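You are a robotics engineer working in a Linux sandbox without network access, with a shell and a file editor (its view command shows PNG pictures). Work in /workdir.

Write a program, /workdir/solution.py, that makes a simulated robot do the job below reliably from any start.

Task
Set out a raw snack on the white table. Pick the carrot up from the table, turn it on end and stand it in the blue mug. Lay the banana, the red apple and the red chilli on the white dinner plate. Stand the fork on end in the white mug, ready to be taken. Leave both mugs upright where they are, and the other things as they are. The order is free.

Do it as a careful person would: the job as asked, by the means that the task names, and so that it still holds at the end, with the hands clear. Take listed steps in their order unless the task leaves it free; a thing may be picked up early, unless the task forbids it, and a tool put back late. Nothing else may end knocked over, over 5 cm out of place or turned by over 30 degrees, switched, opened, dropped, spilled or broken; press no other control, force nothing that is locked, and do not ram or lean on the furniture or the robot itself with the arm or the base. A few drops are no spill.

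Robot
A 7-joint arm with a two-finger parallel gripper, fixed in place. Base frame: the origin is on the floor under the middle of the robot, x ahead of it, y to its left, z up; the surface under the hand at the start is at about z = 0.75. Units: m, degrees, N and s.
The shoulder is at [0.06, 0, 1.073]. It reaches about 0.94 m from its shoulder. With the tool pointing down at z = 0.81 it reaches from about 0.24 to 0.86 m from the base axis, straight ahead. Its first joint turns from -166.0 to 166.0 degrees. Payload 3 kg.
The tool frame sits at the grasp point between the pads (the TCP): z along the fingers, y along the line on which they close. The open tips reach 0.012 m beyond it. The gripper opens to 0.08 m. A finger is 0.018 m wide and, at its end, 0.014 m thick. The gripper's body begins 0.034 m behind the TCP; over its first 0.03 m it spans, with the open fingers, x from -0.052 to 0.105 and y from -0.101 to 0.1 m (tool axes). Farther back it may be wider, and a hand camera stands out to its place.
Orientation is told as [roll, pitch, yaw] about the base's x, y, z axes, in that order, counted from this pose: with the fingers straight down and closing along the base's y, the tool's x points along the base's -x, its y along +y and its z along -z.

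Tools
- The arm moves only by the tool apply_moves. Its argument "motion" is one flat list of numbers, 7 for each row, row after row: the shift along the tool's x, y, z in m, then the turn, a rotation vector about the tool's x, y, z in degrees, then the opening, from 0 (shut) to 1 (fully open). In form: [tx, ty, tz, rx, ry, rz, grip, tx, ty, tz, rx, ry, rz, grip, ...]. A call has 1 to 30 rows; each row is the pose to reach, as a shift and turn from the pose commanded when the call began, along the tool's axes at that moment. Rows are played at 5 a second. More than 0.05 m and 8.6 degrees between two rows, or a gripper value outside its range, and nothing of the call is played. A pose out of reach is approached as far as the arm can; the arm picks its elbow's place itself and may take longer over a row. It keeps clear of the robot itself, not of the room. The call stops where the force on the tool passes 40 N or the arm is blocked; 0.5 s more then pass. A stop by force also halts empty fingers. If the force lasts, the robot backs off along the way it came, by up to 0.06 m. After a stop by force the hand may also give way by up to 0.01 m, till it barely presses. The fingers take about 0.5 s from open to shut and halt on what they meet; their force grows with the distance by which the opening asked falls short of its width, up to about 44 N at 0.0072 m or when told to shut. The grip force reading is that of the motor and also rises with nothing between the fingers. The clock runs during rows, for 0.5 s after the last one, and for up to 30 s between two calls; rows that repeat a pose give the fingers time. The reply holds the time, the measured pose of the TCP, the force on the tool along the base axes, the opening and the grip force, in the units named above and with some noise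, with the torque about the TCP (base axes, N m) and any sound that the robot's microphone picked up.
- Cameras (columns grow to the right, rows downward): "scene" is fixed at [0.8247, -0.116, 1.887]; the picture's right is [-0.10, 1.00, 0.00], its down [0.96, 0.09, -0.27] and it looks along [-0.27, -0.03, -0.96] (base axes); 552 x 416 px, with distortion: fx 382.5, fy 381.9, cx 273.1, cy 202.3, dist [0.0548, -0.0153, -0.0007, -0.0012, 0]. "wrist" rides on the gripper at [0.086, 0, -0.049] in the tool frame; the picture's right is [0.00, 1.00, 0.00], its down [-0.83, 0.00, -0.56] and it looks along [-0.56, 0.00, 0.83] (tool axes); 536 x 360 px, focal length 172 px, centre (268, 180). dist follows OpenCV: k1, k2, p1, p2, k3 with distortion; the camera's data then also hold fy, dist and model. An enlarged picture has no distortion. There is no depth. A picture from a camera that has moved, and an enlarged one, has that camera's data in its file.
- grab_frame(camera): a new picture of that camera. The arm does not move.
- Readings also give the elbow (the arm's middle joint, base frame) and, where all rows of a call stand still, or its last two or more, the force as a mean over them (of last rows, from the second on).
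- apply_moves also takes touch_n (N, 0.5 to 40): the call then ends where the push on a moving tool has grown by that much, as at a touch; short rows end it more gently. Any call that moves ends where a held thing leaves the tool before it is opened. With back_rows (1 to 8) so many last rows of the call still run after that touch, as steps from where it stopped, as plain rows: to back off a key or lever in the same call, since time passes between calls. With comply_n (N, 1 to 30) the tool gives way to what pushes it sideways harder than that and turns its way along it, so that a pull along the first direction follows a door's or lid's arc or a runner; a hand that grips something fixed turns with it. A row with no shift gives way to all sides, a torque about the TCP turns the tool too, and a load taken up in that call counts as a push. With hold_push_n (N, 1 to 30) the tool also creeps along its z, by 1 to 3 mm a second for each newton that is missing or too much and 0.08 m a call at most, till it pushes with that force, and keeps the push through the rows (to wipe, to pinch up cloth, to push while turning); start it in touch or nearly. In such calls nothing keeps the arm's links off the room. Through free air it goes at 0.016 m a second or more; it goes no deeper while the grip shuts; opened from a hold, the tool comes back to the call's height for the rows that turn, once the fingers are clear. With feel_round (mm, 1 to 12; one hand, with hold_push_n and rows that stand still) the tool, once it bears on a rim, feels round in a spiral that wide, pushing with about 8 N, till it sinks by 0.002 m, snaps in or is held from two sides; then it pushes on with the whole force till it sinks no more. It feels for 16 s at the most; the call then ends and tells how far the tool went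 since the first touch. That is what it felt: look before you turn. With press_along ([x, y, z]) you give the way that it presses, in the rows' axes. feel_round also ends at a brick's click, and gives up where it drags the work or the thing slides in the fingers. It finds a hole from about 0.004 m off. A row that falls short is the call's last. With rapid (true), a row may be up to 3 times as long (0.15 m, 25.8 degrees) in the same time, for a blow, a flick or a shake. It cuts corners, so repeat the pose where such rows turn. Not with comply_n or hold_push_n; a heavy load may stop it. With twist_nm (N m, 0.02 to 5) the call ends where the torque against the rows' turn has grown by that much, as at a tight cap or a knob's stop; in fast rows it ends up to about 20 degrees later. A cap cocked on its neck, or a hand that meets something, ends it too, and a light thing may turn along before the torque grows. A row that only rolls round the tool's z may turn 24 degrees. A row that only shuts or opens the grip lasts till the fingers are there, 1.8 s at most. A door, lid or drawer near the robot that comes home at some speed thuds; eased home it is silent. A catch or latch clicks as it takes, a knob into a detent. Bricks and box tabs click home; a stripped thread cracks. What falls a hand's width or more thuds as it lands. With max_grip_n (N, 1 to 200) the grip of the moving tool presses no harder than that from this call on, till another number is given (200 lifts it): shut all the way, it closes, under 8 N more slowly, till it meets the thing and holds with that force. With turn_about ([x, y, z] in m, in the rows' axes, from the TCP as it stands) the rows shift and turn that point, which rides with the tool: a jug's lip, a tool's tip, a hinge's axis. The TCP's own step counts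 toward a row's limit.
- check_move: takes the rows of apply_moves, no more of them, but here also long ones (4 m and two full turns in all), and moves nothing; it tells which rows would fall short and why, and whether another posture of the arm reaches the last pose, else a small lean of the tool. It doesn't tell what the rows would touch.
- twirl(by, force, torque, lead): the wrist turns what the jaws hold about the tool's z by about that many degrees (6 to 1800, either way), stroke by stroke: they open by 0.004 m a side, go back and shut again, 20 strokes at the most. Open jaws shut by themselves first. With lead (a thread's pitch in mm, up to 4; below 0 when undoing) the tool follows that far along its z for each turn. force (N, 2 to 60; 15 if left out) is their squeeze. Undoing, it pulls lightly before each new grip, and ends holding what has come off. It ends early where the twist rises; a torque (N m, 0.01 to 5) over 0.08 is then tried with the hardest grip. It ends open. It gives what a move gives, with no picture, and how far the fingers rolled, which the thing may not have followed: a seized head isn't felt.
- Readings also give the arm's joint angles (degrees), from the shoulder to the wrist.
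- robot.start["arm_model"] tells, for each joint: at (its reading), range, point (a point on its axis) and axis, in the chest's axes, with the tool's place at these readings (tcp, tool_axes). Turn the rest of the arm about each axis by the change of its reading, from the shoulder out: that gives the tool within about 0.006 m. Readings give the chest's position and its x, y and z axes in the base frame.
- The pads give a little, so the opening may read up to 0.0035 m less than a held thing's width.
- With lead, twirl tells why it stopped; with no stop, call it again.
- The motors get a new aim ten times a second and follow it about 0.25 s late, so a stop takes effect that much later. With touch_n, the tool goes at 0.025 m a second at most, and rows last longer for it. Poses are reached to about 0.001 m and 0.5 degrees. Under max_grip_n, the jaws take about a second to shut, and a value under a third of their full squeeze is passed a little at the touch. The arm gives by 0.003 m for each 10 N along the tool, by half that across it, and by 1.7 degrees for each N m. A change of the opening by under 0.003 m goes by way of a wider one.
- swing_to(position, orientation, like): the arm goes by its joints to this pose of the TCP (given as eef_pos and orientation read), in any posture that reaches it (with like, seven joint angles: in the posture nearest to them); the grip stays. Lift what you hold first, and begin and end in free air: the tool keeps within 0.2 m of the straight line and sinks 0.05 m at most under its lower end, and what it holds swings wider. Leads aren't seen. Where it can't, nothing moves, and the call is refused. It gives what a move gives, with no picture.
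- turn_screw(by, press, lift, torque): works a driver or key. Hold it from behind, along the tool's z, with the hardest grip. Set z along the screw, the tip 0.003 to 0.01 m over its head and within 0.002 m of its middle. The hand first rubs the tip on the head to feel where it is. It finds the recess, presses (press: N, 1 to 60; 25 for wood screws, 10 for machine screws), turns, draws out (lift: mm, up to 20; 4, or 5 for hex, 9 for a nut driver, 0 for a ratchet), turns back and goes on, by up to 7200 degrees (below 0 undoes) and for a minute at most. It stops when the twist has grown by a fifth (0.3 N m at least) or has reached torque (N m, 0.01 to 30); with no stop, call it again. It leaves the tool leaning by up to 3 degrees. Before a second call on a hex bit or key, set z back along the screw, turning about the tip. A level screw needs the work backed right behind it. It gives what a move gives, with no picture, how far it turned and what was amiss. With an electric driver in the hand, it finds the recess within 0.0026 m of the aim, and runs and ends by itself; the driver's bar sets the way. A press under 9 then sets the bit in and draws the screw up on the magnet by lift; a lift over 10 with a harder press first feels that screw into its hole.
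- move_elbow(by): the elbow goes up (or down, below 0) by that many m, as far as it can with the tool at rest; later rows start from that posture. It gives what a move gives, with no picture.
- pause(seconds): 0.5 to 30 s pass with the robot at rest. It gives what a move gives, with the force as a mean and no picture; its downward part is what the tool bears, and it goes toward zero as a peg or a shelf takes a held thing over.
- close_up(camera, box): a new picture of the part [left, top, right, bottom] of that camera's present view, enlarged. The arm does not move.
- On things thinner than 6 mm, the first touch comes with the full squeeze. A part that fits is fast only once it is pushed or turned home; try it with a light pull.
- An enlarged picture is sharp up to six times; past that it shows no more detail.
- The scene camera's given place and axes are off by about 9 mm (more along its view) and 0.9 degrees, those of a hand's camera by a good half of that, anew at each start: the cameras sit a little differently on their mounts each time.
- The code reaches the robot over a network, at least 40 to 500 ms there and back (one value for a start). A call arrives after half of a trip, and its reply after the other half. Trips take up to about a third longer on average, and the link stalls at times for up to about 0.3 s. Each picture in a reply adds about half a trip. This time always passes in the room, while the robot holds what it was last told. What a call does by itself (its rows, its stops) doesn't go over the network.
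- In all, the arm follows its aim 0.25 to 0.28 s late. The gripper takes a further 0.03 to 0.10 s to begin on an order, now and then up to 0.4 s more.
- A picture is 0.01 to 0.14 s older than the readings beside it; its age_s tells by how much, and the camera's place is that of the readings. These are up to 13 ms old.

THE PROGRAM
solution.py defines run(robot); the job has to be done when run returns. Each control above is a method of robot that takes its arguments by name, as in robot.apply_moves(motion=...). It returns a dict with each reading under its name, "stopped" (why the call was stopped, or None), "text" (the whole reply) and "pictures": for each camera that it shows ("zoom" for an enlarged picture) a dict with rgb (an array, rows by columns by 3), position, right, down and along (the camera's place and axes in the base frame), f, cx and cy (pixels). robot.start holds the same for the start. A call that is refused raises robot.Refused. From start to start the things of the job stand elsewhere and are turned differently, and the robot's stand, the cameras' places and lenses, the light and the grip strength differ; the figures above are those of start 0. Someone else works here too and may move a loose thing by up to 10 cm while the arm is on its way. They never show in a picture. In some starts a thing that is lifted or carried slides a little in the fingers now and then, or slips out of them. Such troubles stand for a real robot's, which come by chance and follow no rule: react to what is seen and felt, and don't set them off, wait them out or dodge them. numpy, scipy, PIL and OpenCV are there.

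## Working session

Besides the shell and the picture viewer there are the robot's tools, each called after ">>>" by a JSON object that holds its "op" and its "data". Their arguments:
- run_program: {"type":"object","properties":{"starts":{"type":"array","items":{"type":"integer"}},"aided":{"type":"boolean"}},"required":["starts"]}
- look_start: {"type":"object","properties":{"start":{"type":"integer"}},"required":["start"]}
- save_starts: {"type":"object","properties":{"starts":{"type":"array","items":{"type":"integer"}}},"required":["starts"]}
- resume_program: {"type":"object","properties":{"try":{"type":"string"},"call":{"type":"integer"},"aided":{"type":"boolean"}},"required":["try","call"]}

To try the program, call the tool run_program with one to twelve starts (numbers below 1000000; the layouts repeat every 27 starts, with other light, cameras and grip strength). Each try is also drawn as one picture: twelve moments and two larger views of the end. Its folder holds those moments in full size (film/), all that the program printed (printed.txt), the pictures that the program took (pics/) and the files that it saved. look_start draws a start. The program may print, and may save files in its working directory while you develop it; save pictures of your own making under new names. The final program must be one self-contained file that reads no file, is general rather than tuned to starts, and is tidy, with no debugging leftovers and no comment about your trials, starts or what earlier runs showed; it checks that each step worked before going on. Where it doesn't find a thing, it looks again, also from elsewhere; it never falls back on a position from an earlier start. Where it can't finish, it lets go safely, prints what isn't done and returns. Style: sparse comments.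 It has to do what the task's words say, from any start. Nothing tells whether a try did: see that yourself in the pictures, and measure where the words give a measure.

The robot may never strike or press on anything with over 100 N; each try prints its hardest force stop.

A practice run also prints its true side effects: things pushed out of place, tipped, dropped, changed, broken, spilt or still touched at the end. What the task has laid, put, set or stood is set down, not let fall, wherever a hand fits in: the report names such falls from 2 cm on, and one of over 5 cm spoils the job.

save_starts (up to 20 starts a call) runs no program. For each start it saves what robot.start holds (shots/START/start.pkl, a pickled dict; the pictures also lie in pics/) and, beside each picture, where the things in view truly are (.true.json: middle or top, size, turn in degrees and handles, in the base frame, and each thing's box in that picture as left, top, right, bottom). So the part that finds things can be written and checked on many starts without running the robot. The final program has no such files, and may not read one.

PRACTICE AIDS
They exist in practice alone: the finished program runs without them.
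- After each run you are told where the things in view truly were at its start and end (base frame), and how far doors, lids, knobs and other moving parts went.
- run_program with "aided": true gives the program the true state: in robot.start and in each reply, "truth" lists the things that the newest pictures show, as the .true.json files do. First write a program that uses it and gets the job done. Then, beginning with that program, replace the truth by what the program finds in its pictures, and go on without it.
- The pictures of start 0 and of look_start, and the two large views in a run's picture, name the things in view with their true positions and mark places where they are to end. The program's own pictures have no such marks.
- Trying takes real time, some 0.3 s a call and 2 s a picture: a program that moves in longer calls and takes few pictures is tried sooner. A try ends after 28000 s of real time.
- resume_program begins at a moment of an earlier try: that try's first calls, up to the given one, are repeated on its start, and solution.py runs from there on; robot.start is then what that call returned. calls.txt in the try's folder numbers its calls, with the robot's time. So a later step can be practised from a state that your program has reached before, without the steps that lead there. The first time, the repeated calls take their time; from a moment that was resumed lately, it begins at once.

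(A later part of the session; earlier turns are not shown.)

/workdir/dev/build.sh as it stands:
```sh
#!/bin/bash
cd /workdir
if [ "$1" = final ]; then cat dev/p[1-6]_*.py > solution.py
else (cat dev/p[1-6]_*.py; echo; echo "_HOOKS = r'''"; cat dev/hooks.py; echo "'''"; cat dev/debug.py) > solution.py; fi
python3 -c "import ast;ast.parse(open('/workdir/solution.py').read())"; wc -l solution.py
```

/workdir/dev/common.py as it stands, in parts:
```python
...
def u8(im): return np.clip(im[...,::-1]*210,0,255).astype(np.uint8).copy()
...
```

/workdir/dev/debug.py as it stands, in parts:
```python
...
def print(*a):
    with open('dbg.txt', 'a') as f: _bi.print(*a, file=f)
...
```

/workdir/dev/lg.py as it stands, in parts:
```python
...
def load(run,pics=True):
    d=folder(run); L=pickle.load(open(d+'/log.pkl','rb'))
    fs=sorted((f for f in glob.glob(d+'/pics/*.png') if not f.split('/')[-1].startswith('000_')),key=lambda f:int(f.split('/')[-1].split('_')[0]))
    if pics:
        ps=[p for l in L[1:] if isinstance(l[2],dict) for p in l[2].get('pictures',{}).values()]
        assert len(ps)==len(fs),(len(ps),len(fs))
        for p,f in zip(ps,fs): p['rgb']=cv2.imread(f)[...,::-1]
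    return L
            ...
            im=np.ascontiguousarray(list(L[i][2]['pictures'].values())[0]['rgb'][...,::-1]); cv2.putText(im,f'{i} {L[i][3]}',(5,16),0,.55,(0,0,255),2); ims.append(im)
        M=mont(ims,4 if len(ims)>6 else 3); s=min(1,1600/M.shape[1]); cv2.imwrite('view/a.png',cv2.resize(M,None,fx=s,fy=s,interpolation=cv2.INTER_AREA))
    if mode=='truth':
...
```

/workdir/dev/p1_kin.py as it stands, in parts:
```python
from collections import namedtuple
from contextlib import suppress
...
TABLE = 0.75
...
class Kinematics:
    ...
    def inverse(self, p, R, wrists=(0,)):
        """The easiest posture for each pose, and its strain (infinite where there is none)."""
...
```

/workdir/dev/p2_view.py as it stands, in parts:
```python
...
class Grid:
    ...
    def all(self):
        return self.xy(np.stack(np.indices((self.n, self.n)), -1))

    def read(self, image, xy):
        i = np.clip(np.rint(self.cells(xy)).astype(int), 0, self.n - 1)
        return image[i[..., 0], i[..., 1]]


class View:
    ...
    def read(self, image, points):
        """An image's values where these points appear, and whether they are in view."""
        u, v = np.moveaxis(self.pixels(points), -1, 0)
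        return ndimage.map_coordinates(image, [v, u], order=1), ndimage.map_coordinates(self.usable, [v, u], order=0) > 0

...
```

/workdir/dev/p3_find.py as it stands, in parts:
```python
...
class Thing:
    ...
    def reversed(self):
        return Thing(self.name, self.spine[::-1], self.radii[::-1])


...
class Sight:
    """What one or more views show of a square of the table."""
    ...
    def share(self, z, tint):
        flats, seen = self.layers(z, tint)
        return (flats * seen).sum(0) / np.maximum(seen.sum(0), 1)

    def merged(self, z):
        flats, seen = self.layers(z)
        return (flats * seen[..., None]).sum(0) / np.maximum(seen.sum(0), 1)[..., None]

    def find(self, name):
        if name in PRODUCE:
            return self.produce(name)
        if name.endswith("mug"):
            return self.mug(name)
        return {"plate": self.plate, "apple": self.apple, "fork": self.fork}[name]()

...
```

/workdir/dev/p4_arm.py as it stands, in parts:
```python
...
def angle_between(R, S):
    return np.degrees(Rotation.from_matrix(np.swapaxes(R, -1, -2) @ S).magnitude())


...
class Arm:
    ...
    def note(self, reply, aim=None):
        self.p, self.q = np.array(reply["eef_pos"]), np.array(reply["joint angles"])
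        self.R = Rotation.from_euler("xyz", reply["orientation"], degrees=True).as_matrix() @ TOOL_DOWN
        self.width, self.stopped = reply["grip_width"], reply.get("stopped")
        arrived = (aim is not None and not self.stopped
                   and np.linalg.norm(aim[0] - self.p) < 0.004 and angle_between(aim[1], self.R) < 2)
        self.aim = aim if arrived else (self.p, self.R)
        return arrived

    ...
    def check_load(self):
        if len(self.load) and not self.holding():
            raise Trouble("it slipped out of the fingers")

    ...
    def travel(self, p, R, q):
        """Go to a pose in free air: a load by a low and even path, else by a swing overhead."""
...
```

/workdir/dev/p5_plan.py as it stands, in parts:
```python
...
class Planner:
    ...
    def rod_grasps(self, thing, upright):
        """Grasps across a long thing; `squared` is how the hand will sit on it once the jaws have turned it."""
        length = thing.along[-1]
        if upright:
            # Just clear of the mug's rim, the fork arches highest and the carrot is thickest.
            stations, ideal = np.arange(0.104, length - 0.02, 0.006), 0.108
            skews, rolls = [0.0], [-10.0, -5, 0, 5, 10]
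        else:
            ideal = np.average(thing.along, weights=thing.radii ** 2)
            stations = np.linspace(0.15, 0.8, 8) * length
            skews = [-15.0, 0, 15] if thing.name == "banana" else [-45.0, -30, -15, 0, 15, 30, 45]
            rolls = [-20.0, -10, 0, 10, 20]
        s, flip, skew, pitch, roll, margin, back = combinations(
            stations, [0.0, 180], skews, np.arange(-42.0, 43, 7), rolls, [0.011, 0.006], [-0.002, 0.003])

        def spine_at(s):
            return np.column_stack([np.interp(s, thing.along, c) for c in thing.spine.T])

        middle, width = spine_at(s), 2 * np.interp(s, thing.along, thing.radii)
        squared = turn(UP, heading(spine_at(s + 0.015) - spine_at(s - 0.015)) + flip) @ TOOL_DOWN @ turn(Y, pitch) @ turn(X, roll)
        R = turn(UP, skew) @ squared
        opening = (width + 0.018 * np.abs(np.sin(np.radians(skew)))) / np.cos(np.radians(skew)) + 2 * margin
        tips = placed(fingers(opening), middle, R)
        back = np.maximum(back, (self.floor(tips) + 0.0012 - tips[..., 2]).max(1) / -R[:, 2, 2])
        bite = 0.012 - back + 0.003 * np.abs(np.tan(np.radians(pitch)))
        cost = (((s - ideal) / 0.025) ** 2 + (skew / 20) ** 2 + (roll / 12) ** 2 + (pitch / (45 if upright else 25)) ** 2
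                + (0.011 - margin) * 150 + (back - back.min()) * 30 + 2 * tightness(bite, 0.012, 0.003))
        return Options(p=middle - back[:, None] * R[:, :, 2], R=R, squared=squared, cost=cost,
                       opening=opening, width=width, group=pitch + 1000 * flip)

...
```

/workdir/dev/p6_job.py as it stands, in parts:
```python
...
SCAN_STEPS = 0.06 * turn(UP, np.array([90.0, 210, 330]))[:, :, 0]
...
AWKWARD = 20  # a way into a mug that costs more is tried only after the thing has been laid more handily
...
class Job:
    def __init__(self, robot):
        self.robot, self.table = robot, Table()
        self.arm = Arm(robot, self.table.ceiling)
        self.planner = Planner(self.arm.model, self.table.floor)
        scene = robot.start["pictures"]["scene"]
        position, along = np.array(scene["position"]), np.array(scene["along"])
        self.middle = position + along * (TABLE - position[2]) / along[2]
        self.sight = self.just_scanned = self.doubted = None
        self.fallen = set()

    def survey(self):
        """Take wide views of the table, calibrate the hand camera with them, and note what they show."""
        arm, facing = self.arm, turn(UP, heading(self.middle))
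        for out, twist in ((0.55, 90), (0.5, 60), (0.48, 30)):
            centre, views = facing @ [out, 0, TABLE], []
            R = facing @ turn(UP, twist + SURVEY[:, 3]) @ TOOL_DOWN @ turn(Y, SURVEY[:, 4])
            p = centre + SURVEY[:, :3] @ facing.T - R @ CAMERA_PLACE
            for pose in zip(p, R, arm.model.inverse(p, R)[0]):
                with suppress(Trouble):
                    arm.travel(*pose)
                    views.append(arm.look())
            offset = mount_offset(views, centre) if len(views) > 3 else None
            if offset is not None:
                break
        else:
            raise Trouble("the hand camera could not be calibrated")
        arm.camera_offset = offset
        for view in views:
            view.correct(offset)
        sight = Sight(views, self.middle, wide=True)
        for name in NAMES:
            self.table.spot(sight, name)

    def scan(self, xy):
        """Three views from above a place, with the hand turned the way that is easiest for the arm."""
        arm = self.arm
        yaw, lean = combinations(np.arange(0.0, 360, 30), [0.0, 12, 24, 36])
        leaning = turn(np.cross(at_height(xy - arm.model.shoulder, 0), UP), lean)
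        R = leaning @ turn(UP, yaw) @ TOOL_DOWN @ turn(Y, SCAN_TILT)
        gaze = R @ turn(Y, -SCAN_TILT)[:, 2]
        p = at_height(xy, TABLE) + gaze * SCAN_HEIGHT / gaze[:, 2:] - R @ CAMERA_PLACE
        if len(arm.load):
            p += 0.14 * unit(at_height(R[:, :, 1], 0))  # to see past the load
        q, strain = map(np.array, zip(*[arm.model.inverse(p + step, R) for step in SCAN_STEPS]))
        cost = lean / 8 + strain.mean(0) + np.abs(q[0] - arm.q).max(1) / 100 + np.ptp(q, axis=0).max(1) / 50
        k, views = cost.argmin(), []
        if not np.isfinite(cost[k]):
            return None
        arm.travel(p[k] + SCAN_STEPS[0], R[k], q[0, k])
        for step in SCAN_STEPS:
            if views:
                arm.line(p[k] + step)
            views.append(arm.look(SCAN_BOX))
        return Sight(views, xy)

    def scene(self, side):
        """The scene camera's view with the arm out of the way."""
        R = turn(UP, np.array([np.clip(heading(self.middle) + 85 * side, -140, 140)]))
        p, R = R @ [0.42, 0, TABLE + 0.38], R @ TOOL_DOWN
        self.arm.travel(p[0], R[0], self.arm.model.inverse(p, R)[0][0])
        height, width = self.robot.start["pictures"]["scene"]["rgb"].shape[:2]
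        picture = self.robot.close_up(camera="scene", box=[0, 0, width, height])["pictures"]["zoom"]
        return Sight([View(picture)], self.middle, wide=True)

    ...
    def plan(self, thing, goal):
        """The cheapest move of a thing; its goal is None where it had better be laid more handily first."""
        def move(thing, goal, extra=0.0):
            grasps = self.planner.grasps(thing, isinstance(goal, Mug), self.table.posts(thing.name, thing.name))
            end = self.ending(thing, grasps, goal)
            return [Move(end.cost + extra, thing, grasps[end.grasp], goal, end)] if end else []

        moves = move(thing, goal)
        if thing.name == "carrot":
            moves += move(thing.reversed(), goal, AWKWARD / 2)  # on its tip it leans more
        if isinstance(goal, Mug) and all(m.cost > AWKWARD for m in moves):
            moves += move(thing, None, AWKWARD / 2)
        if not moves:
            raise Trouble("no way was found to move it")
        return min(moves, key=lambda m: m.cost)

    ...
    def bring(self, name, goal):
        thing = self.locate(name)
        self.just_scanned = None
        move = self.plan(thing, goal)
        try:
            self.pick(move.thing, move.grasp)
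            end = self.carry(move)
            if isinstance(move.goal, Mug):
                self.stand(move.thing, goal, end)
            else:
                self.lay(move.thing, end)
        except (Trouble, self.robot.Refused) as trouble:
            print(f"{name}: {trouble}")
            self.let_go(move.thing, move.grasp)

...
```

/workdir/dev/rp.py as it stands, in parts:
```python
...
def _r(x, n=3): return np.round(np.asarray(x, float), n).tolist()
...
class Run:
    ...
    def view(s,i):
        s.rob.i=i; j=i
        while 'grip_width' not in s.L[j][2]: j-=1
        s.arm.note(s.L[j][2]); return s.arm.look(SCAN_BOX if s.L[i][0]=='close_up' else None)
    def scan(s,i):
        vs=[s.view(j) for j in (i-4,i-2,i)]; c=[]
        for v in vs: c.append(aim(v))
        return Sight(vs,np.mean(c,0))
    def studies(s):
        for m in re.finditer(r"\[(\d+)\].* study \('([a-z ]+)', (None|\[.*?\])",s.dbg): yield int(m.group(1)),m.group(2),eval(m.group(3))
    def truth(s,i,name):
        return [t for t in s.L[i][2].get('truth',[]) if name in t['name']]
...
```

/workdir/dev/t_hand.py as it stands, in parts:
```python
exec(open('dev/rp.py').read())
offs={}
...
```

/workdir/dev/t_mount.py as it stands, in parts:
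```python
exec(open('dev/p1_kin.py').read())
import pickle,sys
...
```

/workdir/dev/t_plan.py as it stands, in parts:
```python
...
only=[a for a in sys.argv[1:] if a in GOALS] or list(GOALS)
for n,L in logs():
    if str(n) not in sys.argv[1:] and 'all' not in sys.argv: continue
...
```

```bash
cd /workdir && python3 - <<'EOF'
def sub(f,old,new):
    s=open(f).read(); assert old in s,(f,old); open(f,'w').write(s.replace(old,new))
def between(f,a,b,new):
    s=open(f).read(); i=s.index(a); j=s.index(b,i); open(f,'w').write(s[:i]+new+s[j:])
A='dev/p4_arm.py'; J='dev/p6_job.py'; F='dev/p3_find.py'; P='dev/p5_plan.py'
sub(A,"""        arrived = (aim is not None and not self.stopped
                   and np.linalg.norm(aim[0] - self.p) < 0.004 and angle_between(aim[1], self.R) < 2)
""","""        arrived = (aim is not None and not self.stopped and "out of reach" not in reply["text"]
                   and np.linalg.norm(aim[0] - self.p) < 0.008 and angle_between(aim[1], self.R) < 2.5)
""")
sub(P,"""            # Just clear of the mug's rim, the fork arches highest and the carrot is thickest.
            stations, ideal = np.arange(0.104, length - 0.02, 0.006), 0.108
""","""            # Just clear of the mug's rim the fork arches highest; held much nearer its tip, the carrot swings round.
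            stations, ideal = np.arange(0.104, 0.118 if thing.name == "carrot" else length - 0.02, 0.006), 0.108
""")
sub(J,"""            moves += move(thing.reversed(), goal, AWKWARD / 2)  # on its tip it leans more
        if isinstance(goal, Mug) and all(m.cost > AWKWARD for m in moves):
            moves += move(thing, None, AWKWARD / 2)
""","""            moves += move(thing.reversed(), goal, AWKWARD)  # on its tip it leans more
        if isinstance(goal, Mug) and all(m.cost > AWKWARD for m in moves):
            moves += move(thing, None, AWKWARD / 2 * (1 + self.laid_aside[thing.name]))
""")
sub(J,"        self.fallen = set()\n","        self.fallen, self.laid_aside = set(), Counter()\n")
sub('dev/p1_kin.py',"from collections import namedtuple","from collections import Counter, namedtuple")
sub(J,"""        move = self.plan(thing, goal)
        try:
""","""        move = self.plan(thing, goal)
        self.laid_aside[name] += move.goal is None
        try:
""")
sub(J,"85 * side, -140, 140)","85 * side, -100, 100)")
sub(J,"""        self.arm.travel(p[0], R[0], self.arm.model.inverse(p, R)[0][0])
        height""","""        with suppress(Trouble):
            self.arm.travel(p[0], R[0], self.arm.model.inverse(p, R)[0][0])
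            self.arm.check_load()
        height""".replace("            self.arm.check_load()\n","")
)
EOF
grep -n "def scene" -A12 dev/p6_job.py; python3 -c "
import pickle;s=pickle.load(open('shots/0/start.pkl','rb'));print(s.keys())"
sed -i 's/^for n,L in logs():/for n,L in logs():/' dev/t_plan.py; OMP_NUM_THREADS=1 python3 dev/t_plan.py all carrot
```

```text
150:    def scene(self, side):
151-        """The scene camera's view with the arm out of the way."""
152-        R = turn(UP, np.array([np.clip(heading(self.middle) + 85 * side, -100, 100)]))
153-        p, R = R @ [0.42, 0, TABLE + 0.38], R @ TOOL_DOWN
154-        with suppress(Trouble):
155-            self.arm.travel(p[0], R[0], self.arm.model.inverse(p, R)[0][0])
156-        height, width = self.robot.start["pictures"]["scene"]["rgb"].shape[:2]
157-        picture = self.robot.close_up(camera="scene", box=[0, 0, width, height])["pictures"]["zoom"]
158-        return Sight([View(picture)], self.middle, wide=True)
159-
160-    def guesses(self, name):
161-        """Places to look for a thing, the likeliest first."""
162-        last = self.table.last_seen.get(name)
dict_keys(['stopped', 'text', 'time', 'eef_pos', 'orientation', 'force', 'ft_torque', 'grip_width', 'grasp_force', 'joint angles', 'elbow', 'chest position', 'chest axes', 'pictures', 'arm_model'])
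0 carrot  grasp 1.0 [0.421, -0.147, 0.765] s 0.105 grp 14.0 end 3.6 [-0.01, 0.017, 0.869] 61 [-19, 24, 1, 104, 36, 101, -148] 3.7
5 carrot  grasp 0.9 [0.491, 0.055, 0.764] s 0.104 grp 7.0 end 4.0 [-0.016, 0.009, 0.869] 69 [3, 37, 1, 86, 35, 115, -147] 4.3
10 carrot  grasp 1.1 [0.441, 0.192, 0.765] s 0.105 grp 14.0 end 3.6 [-0.017, 0.01, 0.869] 62 [24, 44, 2, 73, 46, 101, -131] 2.9
11 carrot  grasp 6.5 [0.889, -0.055, 0.766] s 0.118 grp 21.0 end 8.2 [-0.0, 0.023, 0.881] 54 [-19, 42, 2, 74, 49, 85, -121] 2.2
12 carrot  grasp 2.5 [0.325, 0.219, 0.766] s 0.108 grp 35.0 end 4.2 [0.011, 0.016, 0.873] 40 [51, 23, 7, 118, 0, -1, -1] 3.6
14 carrot  grasp 0.9 [0.254, 0.366, 0.764] s 0.104 grp 7.0 end 3.9 [-0.013, 0.013, 0.868] 69 [15, 29, 2, 102, 55, 94, -137] 3.7
2 carrot  grasp 1.4 [0.363, 0.225, 0.764] s 0.104 grp 7.0 end 4.4 [0.005, 0.018, 0.869] 69 [11, 17, 1, 121, 97, 55, -136] 3.5
20 carrot  grasp 1.5 [0.408, -0.332, 0.766] s 0.106 grp 179979.0 end 3.8 [-0.018, 0.001, 0.87] 55 [-52, 34, -1, 88, -41, 95, -42] 3.6
23 carrot ASIDE grasp 1.2 [0.264, -0.235, 0.766] s 0.052 grp 180021.0 end 2.5 [-0.148, 0.114, 0.766] 21 [-57, 8, -4, 141, 41, 33, 63] 5.7
25 carrot  grasp 4.1 [0.33, -0.128, 0.766] s 0.104 grp 0.0 end 10.1 [0.007, 0.02, 0.866] 69 [-36, 17, 1, 121, 57, 89, -140] 3.6
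```

```bash
cd /workdir && python3 - <<'EOF'
def sub(f,old,new):
    s=open(f).read(); assert old in s,(f,old); open(f,'w').write(s.replace(old,new))
J='dev/p6_job.py'
sub(J,"""        k, views = cost.argmin(), []
        if not np.isfinite(cost[k]):
            return None
        arm.travel(p[k] + SCAN_STEPS[0], R[k], q[0, k])
""","""        k, views = cost.argmin(), []
        try:
            arm.travel(p[k] + SCAN_STEPS[0], R[k], q[0, k])
        except Trouble:
            return arm.check_load()
""")
sub(J,'''"""Three views from above a place, with the hand turned the way that is easiest for the arm."""''','''"""Three views from above a place, with the hand turned the easiest way; None if the arm cannot get there."""''')
EOF
dev/build.sh
```

```text
1532 solution.py
```

>>> {"op": "run_program", "data": {"starts": [17,27,29,32,37,38,39,41,47,50,52,28], "aided": true}}

```text
start 17: the program ran to its end; ended at 449 s after 221 calls; force stops 0; side effects: none; picture: runs/014_start17/film.png
truly, at the start (base frame, m): carrot middle [0.368, 0.357, 0.766], turned 38.0 degrees; mug middle [0.543, 0.49, 0.797], turned -68.0 degrees; banana middle [0.497, 0.698, 0.766]; dinner plate middle [0.18, 0.489, 0.762], turned 40.0 degrees; apple middle [0.781, 0.351, 0.783], turned -7.0 degrees; chilli middle [0.381, 0.739, 0.759], turned 33.0 degrees; fork middle [0.569, 0.089, 0.761], turned 164.0 degrees; mug middle [0.444, 0.271, 0.797], turned -50.0 degrees
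truly, at the end (base frame, m): carrot middle [0.55, 0.497, 0.84], turned 137.0 degrees; mug middle [0.543, 0.49, 0.797], turned -68.0 degrees; banana middle [0.233, 0.498, 0.773]; dinner plate middle [0.18, 0.489, 0.762], turned 40.0 degrees; apple middle [0.181, 0.489, 0.789], turned -7.0 degrees; chilli middle [0.125, 0.506, 0.766], turned 61.0 degrees; fork middle [0.407, 0.291, 0.838], turned -13.0 degrees; mug middle [0.444, 0.271, 0.797], turned -50.0 degrees
truly, parts that move: clamp release lever turns from 0 (shut) to 20 (open) degrees: -0 at the start, -0 to -0 on the way, -0 at the end

start 27: the program ran to its end; ended at 362 s after 203 calls; force stops 0; side effects: none; picture: runs/014_start27/film.png
truly, at the start (base frame, m): carrot middle [0.397, -0.149, 0.766], turned -167.0 degrees; mug middle [0.549, -0.046, 0.797], turned -164.0 degrees; banana middle [0.745, 0.042, 0.766]; dinner plate middle [0.45, 0.16, 0.762], turned 0.0 degrees; apple middle [0.639, -0.445, 0.783], turned 43.0 degrees; chilli middle [0.906, 0.099, 0.759], turned -60.0 degrees; fork middle [0.376, -0.214, 0.761], turned -4.0 degrees; mug middle [0.596, -0.279, 0.797], turned 163.0 degrees; potato middle [0.35, -0.599, 0.774], turned 0.0 degrees
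truly, at the end (base frame, m): carrot middle [0.556, -0.026, 0.841], turned -55.0 degrees; mug middle [0.549, -0.046, 0.797], turned -164.0 degrees; banana middle [0.491, 0.132, 0.773]; dinner plate middle [0.45, 0.16, 0.762], turned 0.0 degrees; apple middle [0.445, 0.162, 0.789], turned 163.0 degrees; chilli middle [0.403, 0.157, 0.765], turned -108.0 degrees; fork middle [0.632, -0.265, 0.838], turned -133.0 degrees; mug middle [0.596, -0.279, 0.797], turned 163.0 degrees; onion middle [0.83, -0.4, 0.789], turned 10.0 degrees; takeout bowl middle [0.819, -0.092, 0.785], turned 0.0 degrees; paper cup middle [0.97, -0.38, 0.806], turned 0.0 degrees
truly, parts that move: clamp release lever turns from 0 (shut) to 20 (open) degrees: -0 at the start, -0 to -0 on the way, -0 at the end; clamp jaw slides from -27 (shut) to 30 (open) mm: -0.8 at the start, -0.8 to -0.8 on the way, -0.8 at the end

start 29: the program ran to its end; ended at 464 s after 254 calls; force stops 0; side effects: none; picture: runs/014_start29/film.png
truly, at the start (base frame, m): carrot middle [0.383, 0.237, 0.766], turned 33.0 degrees; mug middle [0.64, 0.228, 0.797], turned -58.0 degrees; banana middle [0.745, 0.342, 0.766]; dinner plate middle [0.45, 0.46, 0.762], turned 0.0 degrees; apple middle [0.803, 0.063, 0.783], turned 91.0 degrees; chilli middle [0.8, 0.439, 0.759], turned -169.0 degrees; fork middle [0.305, -0.177, 0.761], turned 33.0 degrees; mug middle [0.593, 0.098, 0.797], turned 8.0 degrees
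truly, at the end (base frame, m): carrot middle [0.636, 0.259, 0.84], turned -119.0 degrees; mug middle [0.64, 0.228, 0.797], turned -58.0 degrees; banana middle [0.491, 0.432, 0.773]; dinner plate middle [0.45, 0.46, 0.762], turned 0.0 degrees; apple middle [0.44, 0.46, 0.789], turned -179.0 degrees; chilli middle [0.421, 0.511, 0.767], turned 9.0 degrees; fork middle [0.556, 0.113, 0.837], turned -45.0 degrees; mug middle [0.593, 0.098, 0.797], turned 8.0 degrees; takeout bowl middle [0.819, 0.208, 0.785], turned 0.0 degrees; onion middle [0.83, -0.1, 0.789], turned 10.0 degrees
truly, parts that move: clamp release lever turns from 0 (shut) to 20 (open) degrees: -0 at the start, -0 to -0 on the way, -0 at the end

start 32: the program ran to its end; ended at 400 s after 207 calls; force stops 0; side effects: none; picture: runs/014_start32/film.png
truly, at the start (base frame, m): carrot middle [0.467, 0.053, 0.766], turned -175.0 degrees; mug middle [0.588, 0.174, 0.797], turned 33.0 degrees; banana middle [0.695, 0.292, 0.766]; dinner plate middle [0.3, 0.408, 0.762], turned 15.0 degrees; apple middle [0.622, 0.0, 0.783], turned 22.0 degrees; chilli middle [0.802, 0.443, 0.759], turned 78.0 degrees; fork middle [0.298, -0.215, 0.761], turned -2.0 degrees; mug middle [0.506, -0.131, 0.797], turned -53.0 degrees
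truly, at the end (base frame, m): carrot middle [0.573, 0.155, 0.839], turned 135.0 degrees; mug middle [0.588, 0.174, 0.797], turned 33.0 degrees; banana middle [0.285, 0.36, 0.773]; dinner plate middle [0.3, 0.408, 0.762], turned 15.0 degrees; apple middle [0.296, 0.415, 0.789], turned 127.0 degrees; chilli middle [0.335, 0.456, 0.766], turned -51.0 degrees; fork middle [0.492, -0.091, 0.838], turned -85.0 degrees; mug middle [0.506, -0.131, 0.797], turned -53.0 degrees; onion middle [0.78, -0.15, 0.789], turned 10.0 degrees; takeout bowl middle [0.769, 0.158, 0.785], turned 0.0 degrees; masking tape middle [0.51, -0.41, 0.762], turned 0.0 degrees
truly, parts that move: clamp release lever turns from 0 (shut) to 20 (open) degrees: -0 at the start, -0 to -0 on the way, -0 at the end

start 37: the program ran to its end; ended at 457 s after 200 calls; force stops 0; side effects: none; picture: runs/014_start37/film.png
truly, at the start (base frame, m): carrot middle [0.419, 0.182, 0.766], turned -152.0 degrees; mug middle [0.561, 0.395, 0.797], turned -115.0 degrees; banana middle [0.568, 0.627, 0.766]; dinner plate middle [0.294, 0.471, 0.762], turned -46.0 degrees; apple middle [0.749, 0.354, 0.783], turned -39.0 degrees; chilli middle [0.469, 0.679, 0.759], turned 38.0 degrees; fork middle [0.53, 0.03, 0.761], turned -112.0 degrees; mug middle [0.806, 0.224, 0.797], turned -18.0 degrees
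truly, at the end (base frame, m): carrot middle [0.551, 0.413, 0.84], turned -10.0 degrees; mug middle [0.561, 0.395, 0.797], turned -115.0 degrees; banana middle [0.342, 0.482, 0.773]; dinner plate middle [0.294, 0.471, 0.762], turned -46.0 degrees; apple middle [0.293, 0.465, 0.789], turned -10.0 degrees; chilli middle [0.238, 0.471, 0.767], turned 69.0 degrees; fork middle [0.787, 0.256, 0.838], turned -92.0 degrees; mug middle [0.806, 0.224, 0.797], turned -18.0 degrees; onion middle [0.941, 0.375, 0.789], turned 55.0 degrees; masking tape middle [0.933, 0.0, 0.762], turned 45.0 degrees; hex key middle [1.032, 0.085, 0.752], turned 130.0 degrees; potato middle [0.742, -0.105, 0.774], turned 45.0 degrees
truly, parts that move: clamp release lever turns from 0 (shut) to 20 (open) degrees: -0 at the start, -0 to -0 on the way, -0 at the end

start 38: the program ran to its end; ended at 345 s after 201 calls; force stops 0; side effects: none; picture: runs/014_start38/film.png
truly, at the start (base frame, m): carrot middle [0.923, -0.038, 0.766], turned 28.0 degrees; mug middle [0.765, -0.064, 0.797], turned 72.0 degrees; banana middle [0.555, -0.242, 0.766]; dinner plate middle [0.871, -0.312, 0.762], turned 86.0 degrees; apple middle [0.573, 0.223, 0.783], turned 79.0 degrees; chilli middle [0.428, -0.444, 0.759], turned -13.0 degrees; fork middle [0.858, 0.264, 0.761], turned 39.0 degrees; mug middle [0.865, 0.11, 0.797], turned 57.0 degrees; takeout bowl middle [0.481, -0.108, 0.785], turned -180.0 degrees
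truly, at the end (base frame, m): carrot middle [0.747, -0.067, 0.841], turned -58.0 degrees; mug middle [0.765, -0.064, 0.797], turned 72.0 degrees; banana middle [0.823, -0.334, 0.773]; dinner plate middle [0.871, -0.312, 0.762], turned 86.0 degrees; apple middle [0.878, -0.31, 0.789], turned 98.0 degrees; chilli middle [0.882, -0.266, 0.765], turned 152.0 degrees; fork middle [0.864, 0.07, 0.838], turned 112.0 degrees; mug middle [0.865, 0.11, 0.797], turned 57.0 degrees; potato middle [0.95, 0.399, 0.774], turned 180.0 degrees
truly, parts that move: clamp release lever turns from 0 (shut) to 20 (open) degrees: -0 at the start, -0 to -0 on the way, -0 at the end; clamp jaw slides from -27 (shut) to 30 (open) mm: -0.8 at the start, -0.8 to -0.8 on the way, -0.8 at the end

start 39: the program ran to its end; ended at 424 s after 240 calls; force stops 0; side effects: none; picture: runs/014_start39/film.png
truly, at the start (base frame, m): carrot middle [0.342, 0.199, 0.766], turned -46.0 degrees; mug middle [0.433, 0.579, 0.797], turned -24.0 degrees; banana middle [0.426, 0.768, 0.766]; dinner plate middle [0.168, 0.46, 0.762], turned -145.0 degrees; apple middle [0.656, 0.551, 0.783], turned 118.0 degrees; chilli middle [0.205, 0.751, 0.759], turned 152.0 degrees; fork middle [0.573, 0.222, 0.761], turned 87.0 degrees; mug middle [0.462, 0.347, 0.797], turned 115.0 degrees
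truly, at the end (base frame, m): carrot middle [0.425, 0.601, 0.841], turned -120.0 degrees; mug middle [0.433, 0.579, 0.797], turned -24.0 degrees; banana middle [0.179, 0.407, 0.773]; dinner plate middle [0.169, 0.46, 0.762], turned -145.0 degrees; apple middle [0.174, 0.465, 0.789], turned 162.0 degrees; chilli middle [0.154, 0.503, 0.765], turned -179.0 degrees; fork middle [0.443, 0.337, 0.839], turned -22.0 degrees; mug middle [0.462, 0.347, 0.797], turned 115.0 degrees; potato middle [0.601, 0.036, 0.774], turned 45.0 degrees

start 41: the program ran to its end; ended at 410 s after 223 calls; force stops 0; side effects: none; picture: runs/014_start41/film.png
truly, at the start (base frame, m): carrot middle [0.247, 0.343, 0.766], turned -106.0 degrees; mug middle [0.553, 0.319, 0.797], turned -2.0 degrees; banana middle [0.695, 0.492, 0.766]; dinner plate middle [0.39, 0.583, 0.762], turned 0.0 degrees; apple middle [0.865, 0.195, 0.783], turned 39.0 degrees; chilli middle [0.625, 0.594, 0.759], turned -180.0 degrees; fork middle [0.298, 0.159, 0.761], turned -49.0 degrees; mug middle [0.461, 0.123, 0.797], turned 168.0 degrees; potato middle [0.3, -0.149, 0.774], turned 0.0 degrees; masking tape middle [0.51, -0.21, 0.762], turned 0.0 degrees
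truly, at the end (base frame, m): carrot middle [0.521, 0.33, 0.84], turned -35.0 degrees; mug middle [0.553, 0.319, 0.797], turned -2.0 degrees; banana middle [0.435, 0.552, 0.773]; dinner plate middle [0.39, 0.583, 0.762], turned 0.0 degrees; apple middle [0.388, 0.583, 0.789], turned 40.0 degrees; chilli middle [0.355, 0.613, 0.765], turned -152.0 degrees; fork middle [0.47, 0.144, 0.838], turned -65.0 degrees; mug middle [0.461, 0.123, 0.797], turned 168.0 degrees; onion middle [0.78, 0.05, 0.789], turned 10.0 degrees; takeout bowl middle [0.769, 0.358, 0.785], turned 0.0 degrees
truly, parts that move: clamp release lever turns from 0 (shut) to 20 (open) degrees: -0 at the start, -0 to -0 on the way, -0 at the end

start 47: the program ran to its end; ended at 552 s after 253 calls; force stops 0; side effects: none; picture: runs/014_start47/film.png
truly, at the start (base frame, m): carrot middle [0.416, -0.308, 0.766], turned 76.0 degrees; mug middle [0.29, -0.552, 0.797], turned 159.0 degrees; banana middle [0.442, -0.695, 0.766]; dinner plate middle [0.681, -0.304, 0.762], turned 109.0 degrees; apple middle [0.153, -0.814, 0.783], turned -46.0 degrees; chilli middle [0.611, -0.545, 0.759], turned 29.0 degrees; fork middle [0.155, -0.25, 0.761], turned -56.0 degrees; mug middle [0.002, -0.38, 0.797], turned 89.0 degrees
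truly, at the end (base frame, m): carrot middle [0.315, -0.543, 0.841], turned -118.0 degrees; mug middle [0.29, -0.552, 0.797], turned 159.0 degrees; banana middle [0.652, -0.347, 0.773]; dinner plate middle [0.681, -0.304, 0.762], turned 109.0 degrees; apple middle [0.677, -0.298, 0.789], turned 59.0 degrees; chilli middle [0.684, -0.245, 0.766], turned -15.0 degrees; fork middle [0.024, -0.384, 0.838], turned -150.0 degrees; mug middle [0.002, -0.38, 0.797], turned 89.0 degrees; potato middle [-0.199, -0.3, 0.774], turned -90.0 degrees
truly, parts that move: clamp jaw slides from -27 (shut) to 30 (open) mm: -0.8 at the start, -0.8 to -0.8 on the way, -0.8 at the end

start 50: the program ran to its end; ended at 488 s after 252 calls; force stops 0; side effects: none; picture: runs/014_start50/film.png
truly, at the start (base frame, m): carrot middle [0.236, -0.237, 0.766], turned 4.0 degrees; mug middle [0.441, -0.511, 0.797], turned 127.0 degrees; banana middle [0.542, -0.695, 0.766]; dinner plate middle [0.704, -0.293, 0.762], turned -95.0 degrees; apple middle [0.037, -0.621, 0.783], turned -139.0 degrees; chilli middle [0.65, -0.652, 0.759], turned 100.0 degrees; fork middle [0.289, -0.308, 0.761], turned 176.0 degrees; mug middle [0.162, -0.483, 0.797], turned -35.0 degrees
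truly, at the end (base frame, m): carrot middle [0.462, -0.512, 0.84], turned -134.0 degrees; mug middle [0.441, -0.511, 0.797], turned 127.0 degrees; banana middle [0.687, -0.343, 0.773]; dinner plate middle [0.704, -0.293, 0.762], turned -95.0 degrees; apple middle [0.705, -0.291, 0.789], turned -44.0 degrees; chilli middle [0.691, -0.235, 0.767], turned -5.0 degrees; fork middle [0.166, -0.454, 0.838], turned -133.0 degrees; mug middle [0.162, -0.483, 0.797], turned -35.0 degrees; takeout bowl middle [0.408, -0.769, 0.785], turned -90.0 degrees; onion middle [0.1, -0.78, 0.789], turned -80.0 degrees
truly, parts that move: clamp jaw slides from -27 (shut) to 30 (open) mm: -0.8 at the start, -0.8 to -0.8 on the way, -0.8 at the end; clamp release lever turns from 0 (shut) to 20 (open) degrees: -0 at the start, -0 to -0 on the way, -0 at the end

start 52: the program ran to its end; ended at 446 s after 203 calls; force stops 0; side effects: none; picture: runs/014_start52/film.png
truly, at the start (base frame, m): carrot middle [0.333, -0.15, 0.766], turned -78.0 degrees; mug middle [0.542, -0.129, 0.797], turned 61.0 degrees; banana middle [0.745, 0.042, 0.766]; dinner plate middle [0.377, 0.151, 0.762], turned 87.0 degrees; apple middle [0.586, -0.444, 0.783], turned -123.0 degrees; chilli middle [0.883, 0.259, 0.759], turned 38.0 degrees; fork middle [0.391, -0.422, 0.761], turned 84.0 degrees; mug middle [0.531, -0.301, 0.797], turned -26.0 degrees
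truly, at the end (base frame, m): carrot middle [0.537, -0.129, 0.84], turned -104.0 degrees; mug middle [0.542, -0.129, 0.797], turned 61.0 degrees; banana middle [0.424, 0.137, 0.773]; dinner plate middle [0.377, 0.151, 0.762], turned 87.0 degrees; apple middle [0.371, 0.151, 0.789], turned -48.0 degrees; chilli middle [0.313, 0.164, 0.768], turned -139.0 degrees; fork middle [0.511, -0.266, 0.838], turned -87.0 degrees; mug middle [0.531, -0.301, 0.797], turned -26.0 degrees; onion middle [0.83, -0.4, 0.789], turned 10.0 degrees; takeout bowl middle [0.819, -0.092, 0.785], turned 0.0 degrees
truly, parts that move: clamp jaw slides from -27 (shut) to 30 (open) mm: -0.8 at the start, -0.8 to -0.8 on the way, -0.8 at the end; clamp release lever turns from 0 (shut) to 20 (open) degrees: -0 at the start, -0 to -0 on the way, -0 at the end

start 28: the program ran to its end; ended at 422 s after 224 calls; force stops 0; side effects: none; picture: runs/014_start28/film.png
truly, at the start (base frame, m): carrot middle [0.342, -0.14, 0.766], turned 39.0 degrees; mug middle [0.493, -0.054, 0.797], turned -74.0 degrees; banana middle [0.695, 0.092, 0.766]; dinner plate middle [0.286, 0.183, 0.762], turned 7.0 degrees; apple middle [0.772, -0.216, 0.783], turned 107.0 degrees; chilli middle [0.807, 0.185, 0.759], turned -113.0 degrees; fork middle [0.227, -0.298, 0.761], turned 83.0 degrees; mug middle [0.431, -0.338, 0.797], turned 124.0 degrees; potato middle [0.3, -0.549, 0.774], turned 0.0 degrees
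truly, at the end (base frame, m): carrot middle [0.49, -0.02, 0.84], turned -103.0 degrees; mug middle [0.493, -0.054, 0.797], turned -74.0 degrees; banana middle [0.331, 0.206, 0.773]; dinner plate middle [0.286, 0.183, 0.762], turned 7.0 degrees; apple middle [0.285, 0.176, 0.789], turned -104.0 degrees; chilli middle [0.228, 0.204, 0.766], turned 62.0 degrees; fork middle [0.446, -0.327, 0.838], turned -100.0 degrees; mug middle [0.431, -0.338, 0.797], turned 124.0 degrees; onion middle [0.78, -0.35, 0.789], turned 10.0 degrees; potato middle [0.3, -0.549, 0.774], turned 0.0 degrees; masking tape middle [0.51, -0.61, 0.762], turned 0.0 degrees
truly, parts that move: clamp release lever turns from 0 (shut) to 20 (open) degrees: -0 at the start, -0 to -0 on the way, -0 at the end; clamp jaw slides from -27 (shut) to 30 (open) mm: -0.8 at the start, -0.8 to -0.8 on the way, -0.8 at the end
```

```bash
cd /workdir; python3 dev/sm.py 14 | grep -v "fall fork \[.*0.01[0-7]\]" | grep -v "fall banana.*0.01[23]\]" | grep -v "\] scene\|\] survey" | cut -c1-180
```

```text
== 14:17 calls 222 tilts [70, 61] The snack is set out.
   [37] drift ('banana', False)
   (37) banana: it is not where it was
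   [56] drift ('banana', False)
   (66)   fall banana [-0.001, 0.004, 0.014]
   (151)   slide carrot [1, 0, 8] /pick/line
   [153] SLIP 22.0 [0.002, -0.0, -0.004]
== 14:27 calls 204 tilts [75, 60] The snack is set out.
   [136] SLIP 2.0 [0.005, 0.0, 0.0]
   (171)   slide fork [-3, 1, -1] carry/look_ahead/glide
== 14:28 calls 225 tilts [72, 60] The snack is set out.
   [37] drift ('banana', False)
   (37) banana: it is not where it was
   [56] drift ('banana', False)
== 14:29 calls 255 tilts [70, 60] The snack is set out.
   (47)   fall banana [0.001, -0.002, 0.015]
   [129] STOP /pick stopped in row 10: the force on the tool changed by as much  p=[0.3623, 0.224, 0.7892] w=0.0423 F=[0.0, 0.2, -0.5]
   (129) carrot: the hand met something on its way down
   (129)   MOVED carrot [-80, -3, 0] /pick hand 112->33
   [151] plan ('carrot', '', 'g', 2.4, [0.281, 0.223, 0.763], 'tilt', 0, 0, 'open', 0.041, 'end', 12.3, [0.636, 0.263, 0.865], 69, [11, 18, 2, 121, 97, 55, -137])
   [187] plan ('fork', 'ASIDE', 'g', 1.6, [0.334, -0.16, 0.765], 'tilt', 14, 180014, 'open', 0.04, 'end', 1.9, [0.512, -0.117, 0.765], 14, [-17, 7, 4, 142, -27, 33, -66])
   [196] STOP /carry/glide stopped in row 11: the held thing left the tool; the command p=[0.513, -0.1171, 0.8763] w=0.0001 F=[0.5, -0.8, -0.2]
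   [196] SOUND ['heard: thud']
   (196) fork: it slipped out of the fingers
== 14:32 calls 208 tilts [94, 60] The snack is set out.
   [48] lower (-0.0127, 0.0283, False)
   (170) REFUSED swing_to it found no way there; nothing moved
== 14:37 calls 201 tilts [74, 61] The snack is set out.
== 14:38 calls 202 tilts [74, 60] The snack is set out.
   (47)   fall banana [0.002, -0.004, 0.014]
   (133)   slide carrot [-1, -1, 6] /pick/line
   [135] SLIP -12.0 [-0.002, -0.0, -0.001]
== 14:39 calls 241 tilts [73, 62] The snack is set out.
   [194] plan ('chilli', '', 'g', 49.8, [0.135, 0.496, 0.777], 'tilt', 10, 180000, 'open', 0.053, 'end', 62.1, [0.092, 0.492, 0.789], 10, [81, 5, 4, 143, -16, 24, -34])
   [197] drift ('chilli', False)
   (197) chilli: it is not where it was
   [213] plan ('chilli', '', 'g', 49.6, [0.134, 0.496, 0.777], 'tilt', 10, 180000, 'open', 0.053, 'end', 61.7, [0.092, 0.492, 0.789], 10, [81, 5, 4, 143, -16, 24, -34])
   [216] drift ('chilli', False)
   [218] STOP /pick stopped in row 13: the force on the tool changed by as much  p=[0.1339, 0.4965, 0.7816] w=0.0529 F=[-0.4, -0.2, 0.6]
   (218) chilli: the hand met something on its way down
   (218)   MOVED apple [3, -1, 0] /pick hand 108->47
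== 14:41 calls 224 tilts [72, 61] The snack is set out.
   (48)   fall banana [0.002, 0.004, 0.014]
   (164)   MOVED fork [-41, -44, 0] /pick hand 113->16
   [165] lies_there (fork, False)
   (165) fork: it is not where it was
== 14:47 calls 254 tilts [72, 60] The snack is set out.
   (130)   MOVED carrot [-63, 17, 0] /pick hand 110->26
   [131] lies_there (carrot, False)
   (131) carrot: it is not where it was
   [183] plan ('fork', 'ASIDE', 'g', 1.5, [0.174, -0.279, 0.766], 'tilt', 21, 180021, 'open', 0.04, 'end', 2.4, [0.346, -0.336, 0.766], 21, [-49, 5, 4, 144, -34, 39, -50])
== 14:50 calls 253 tilts [68, 60] The snack is set out.
   [124] plan ('carrot', 'ASIDE', 'g', 1.2, [0.265, -0.234, 0.766], 'tilt', 21, 180021, 'open', 0.05, 'end', 2.5, [0.304, -0.409, 0.766], 21, [-57, 8, -4, 141, 41, 33, 63])
   [160] STOP /pick/line stopped in row 7: the held thing left the tool; the commande p=[0.3531, -0.3924, 0.8632] w=0.0 F=[0.1, -0.8, 1.2]
   (160) carrot: it slipped out of the fingers
   [181] STOP /pick stopped in row 13: the force on the tool changed by as much  p=[0.355, -0.3946, 0.7652] w=0.041 F=[-0.2, -0.2, 1.4]
== 14:52 calls 204 tilts [70, 61] The snack is set out.
   [136] SLIP 2.0 [0.005, 0.0, -0.0]
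```

```bash
cd /workdir && grep "study\|lower" runs/014_start39/dbg.txt | cut -c1-110 | sed -n 6,24p; cat > dev/t_x.py <<'EOF'
exec(open('dev/rp.py').read())
ims=[]
for name,i in (('14:17',37),('14:28',37)):
    r=Run(name); v=r.view(i); t=r.truth(i,'banana')[0]; S=Sight([v],t['centre']); im=u8(v.rgb); im[v.usable==0]//=2; ims.append(cv2.resize(im,(804,540)))
    b=S.find('banana'); i0,c=[(i,c) for i,n,c in r.studies() if n=='banana'][0]; b0=Sight(r.scan(i0).views,c).find('banana'); print(b and _r([b.centre,b.spine[0],b.spine[-1]]),_r([b0.centre,b0.spine[0],b0.spine[-1]]))
r=Run('14:39'); i,c=[(i,c) for i,n,c in r.studies() if n=='plate' and i<194][-1]; S=Sight(r.scan(i).views,c); print(i,S.find('chilli'))
z=TABLE+.0085
ims2=[cv2.resize(u8(S.merged(z))[80:280,80:280],(536,536)),cv2.resize(u8(np.dstack([S.share(z,'warm')]*3))[80:280,80:280],(536,536)),cv2.resize(u8(np.dstack([S.share(z+.012,'warm')]*3))[80:280,80:280],(536,536))]
cv2.imwrite('view/a.png',np.vstack([np.hstack(ims),np.hstack(ims2)]))
EOF
python3 dev/t_x.py
```

```text
[56] t=108 cpu=2.7 study ('plate', [0.168, 0.459, 0.775], [], ['banana'])
[62] t=117 cpu=2.8 study ('chilli', [0.207, 0.753, 0.757], [], ['banana'])
[74] t=147 cpu=0.0 lower (0.0077, 0.0167, False)
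[84] t=158 cpu=2.8 study ('plate', [0.168, 0.459, 0.775], [], ['chilli'])
[90] t=168 cpu=2.5 study ('apple', [0.656, 0.55, 0.783], [], ['chilli'])
[101] t=200 cpu=0.0 lower (-0.0046, 0.0709, True)
[111] t=211 cpu=3.1 study ('plate', [0.168, 0.459, 0.775], [], ['apple'])
[117] t=220 cpu=2.3 study ('blue mug', [0.417, 0.586, 0.845], [], ['apple'])
[123] t=229 cpu=2.4 study ('carrot', [0.359, 0.181, 0.763], [], ['apple'])
[136] t=265 cpu=0.0 lower (-0.0052, 0.0197, True)
[146] t=276 cpu=1.9 study ('blue mug', [0.417, 0.586, 0.845], ['blue mug'], ['carrot'])
[152] t=283 cpu=2.1 study ('white mug', [0.469, 0.331, 0.845], ['blue mug'], ['carrot'])
[158] t=290 cpu=3.9 study ('fork', [0.575, 0.261, 0.758], ['blue mug'], ['carrot'])
[172] t=330 cpu=0.0 lower (-0.0031, 0.007, True)
[182] t=342 cpu=2.5 study ('white mug', [0.469, 0.331, 0.845], ['blue mug', 'white mug'], ['fork'])
[188] t=352 cpu=2.8 study ('plate', [0.168, 0.459, 0.775], ['blue mug', 'white mug'], ['fork'])
[194] t=360 cpu=1.5 study ('chilli', [0.155, 0.506, 0.764], ['blue mug', 'white mug'], ['fork'])
[207] t=376 cpu=2.1 study ('plate', [0.168, 0.459, 0.775], ['blue mug', 'white mug'], ['fork'])
[213] t=385 cpu=2.6 study ('chilli', [0.155, 0.506, 0.764], ['blue mug', 'white mug'], ['fork'])
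None [[0.499, 0.698, 0.766], [0.51, 0.774, 0.754], [0.41, 0.636, 0.752]]
None [[0.697, 0.09, 0.767], [0.759, 0.137, 0.754], [0.591, 0.109, 0.752]]
188 None
```

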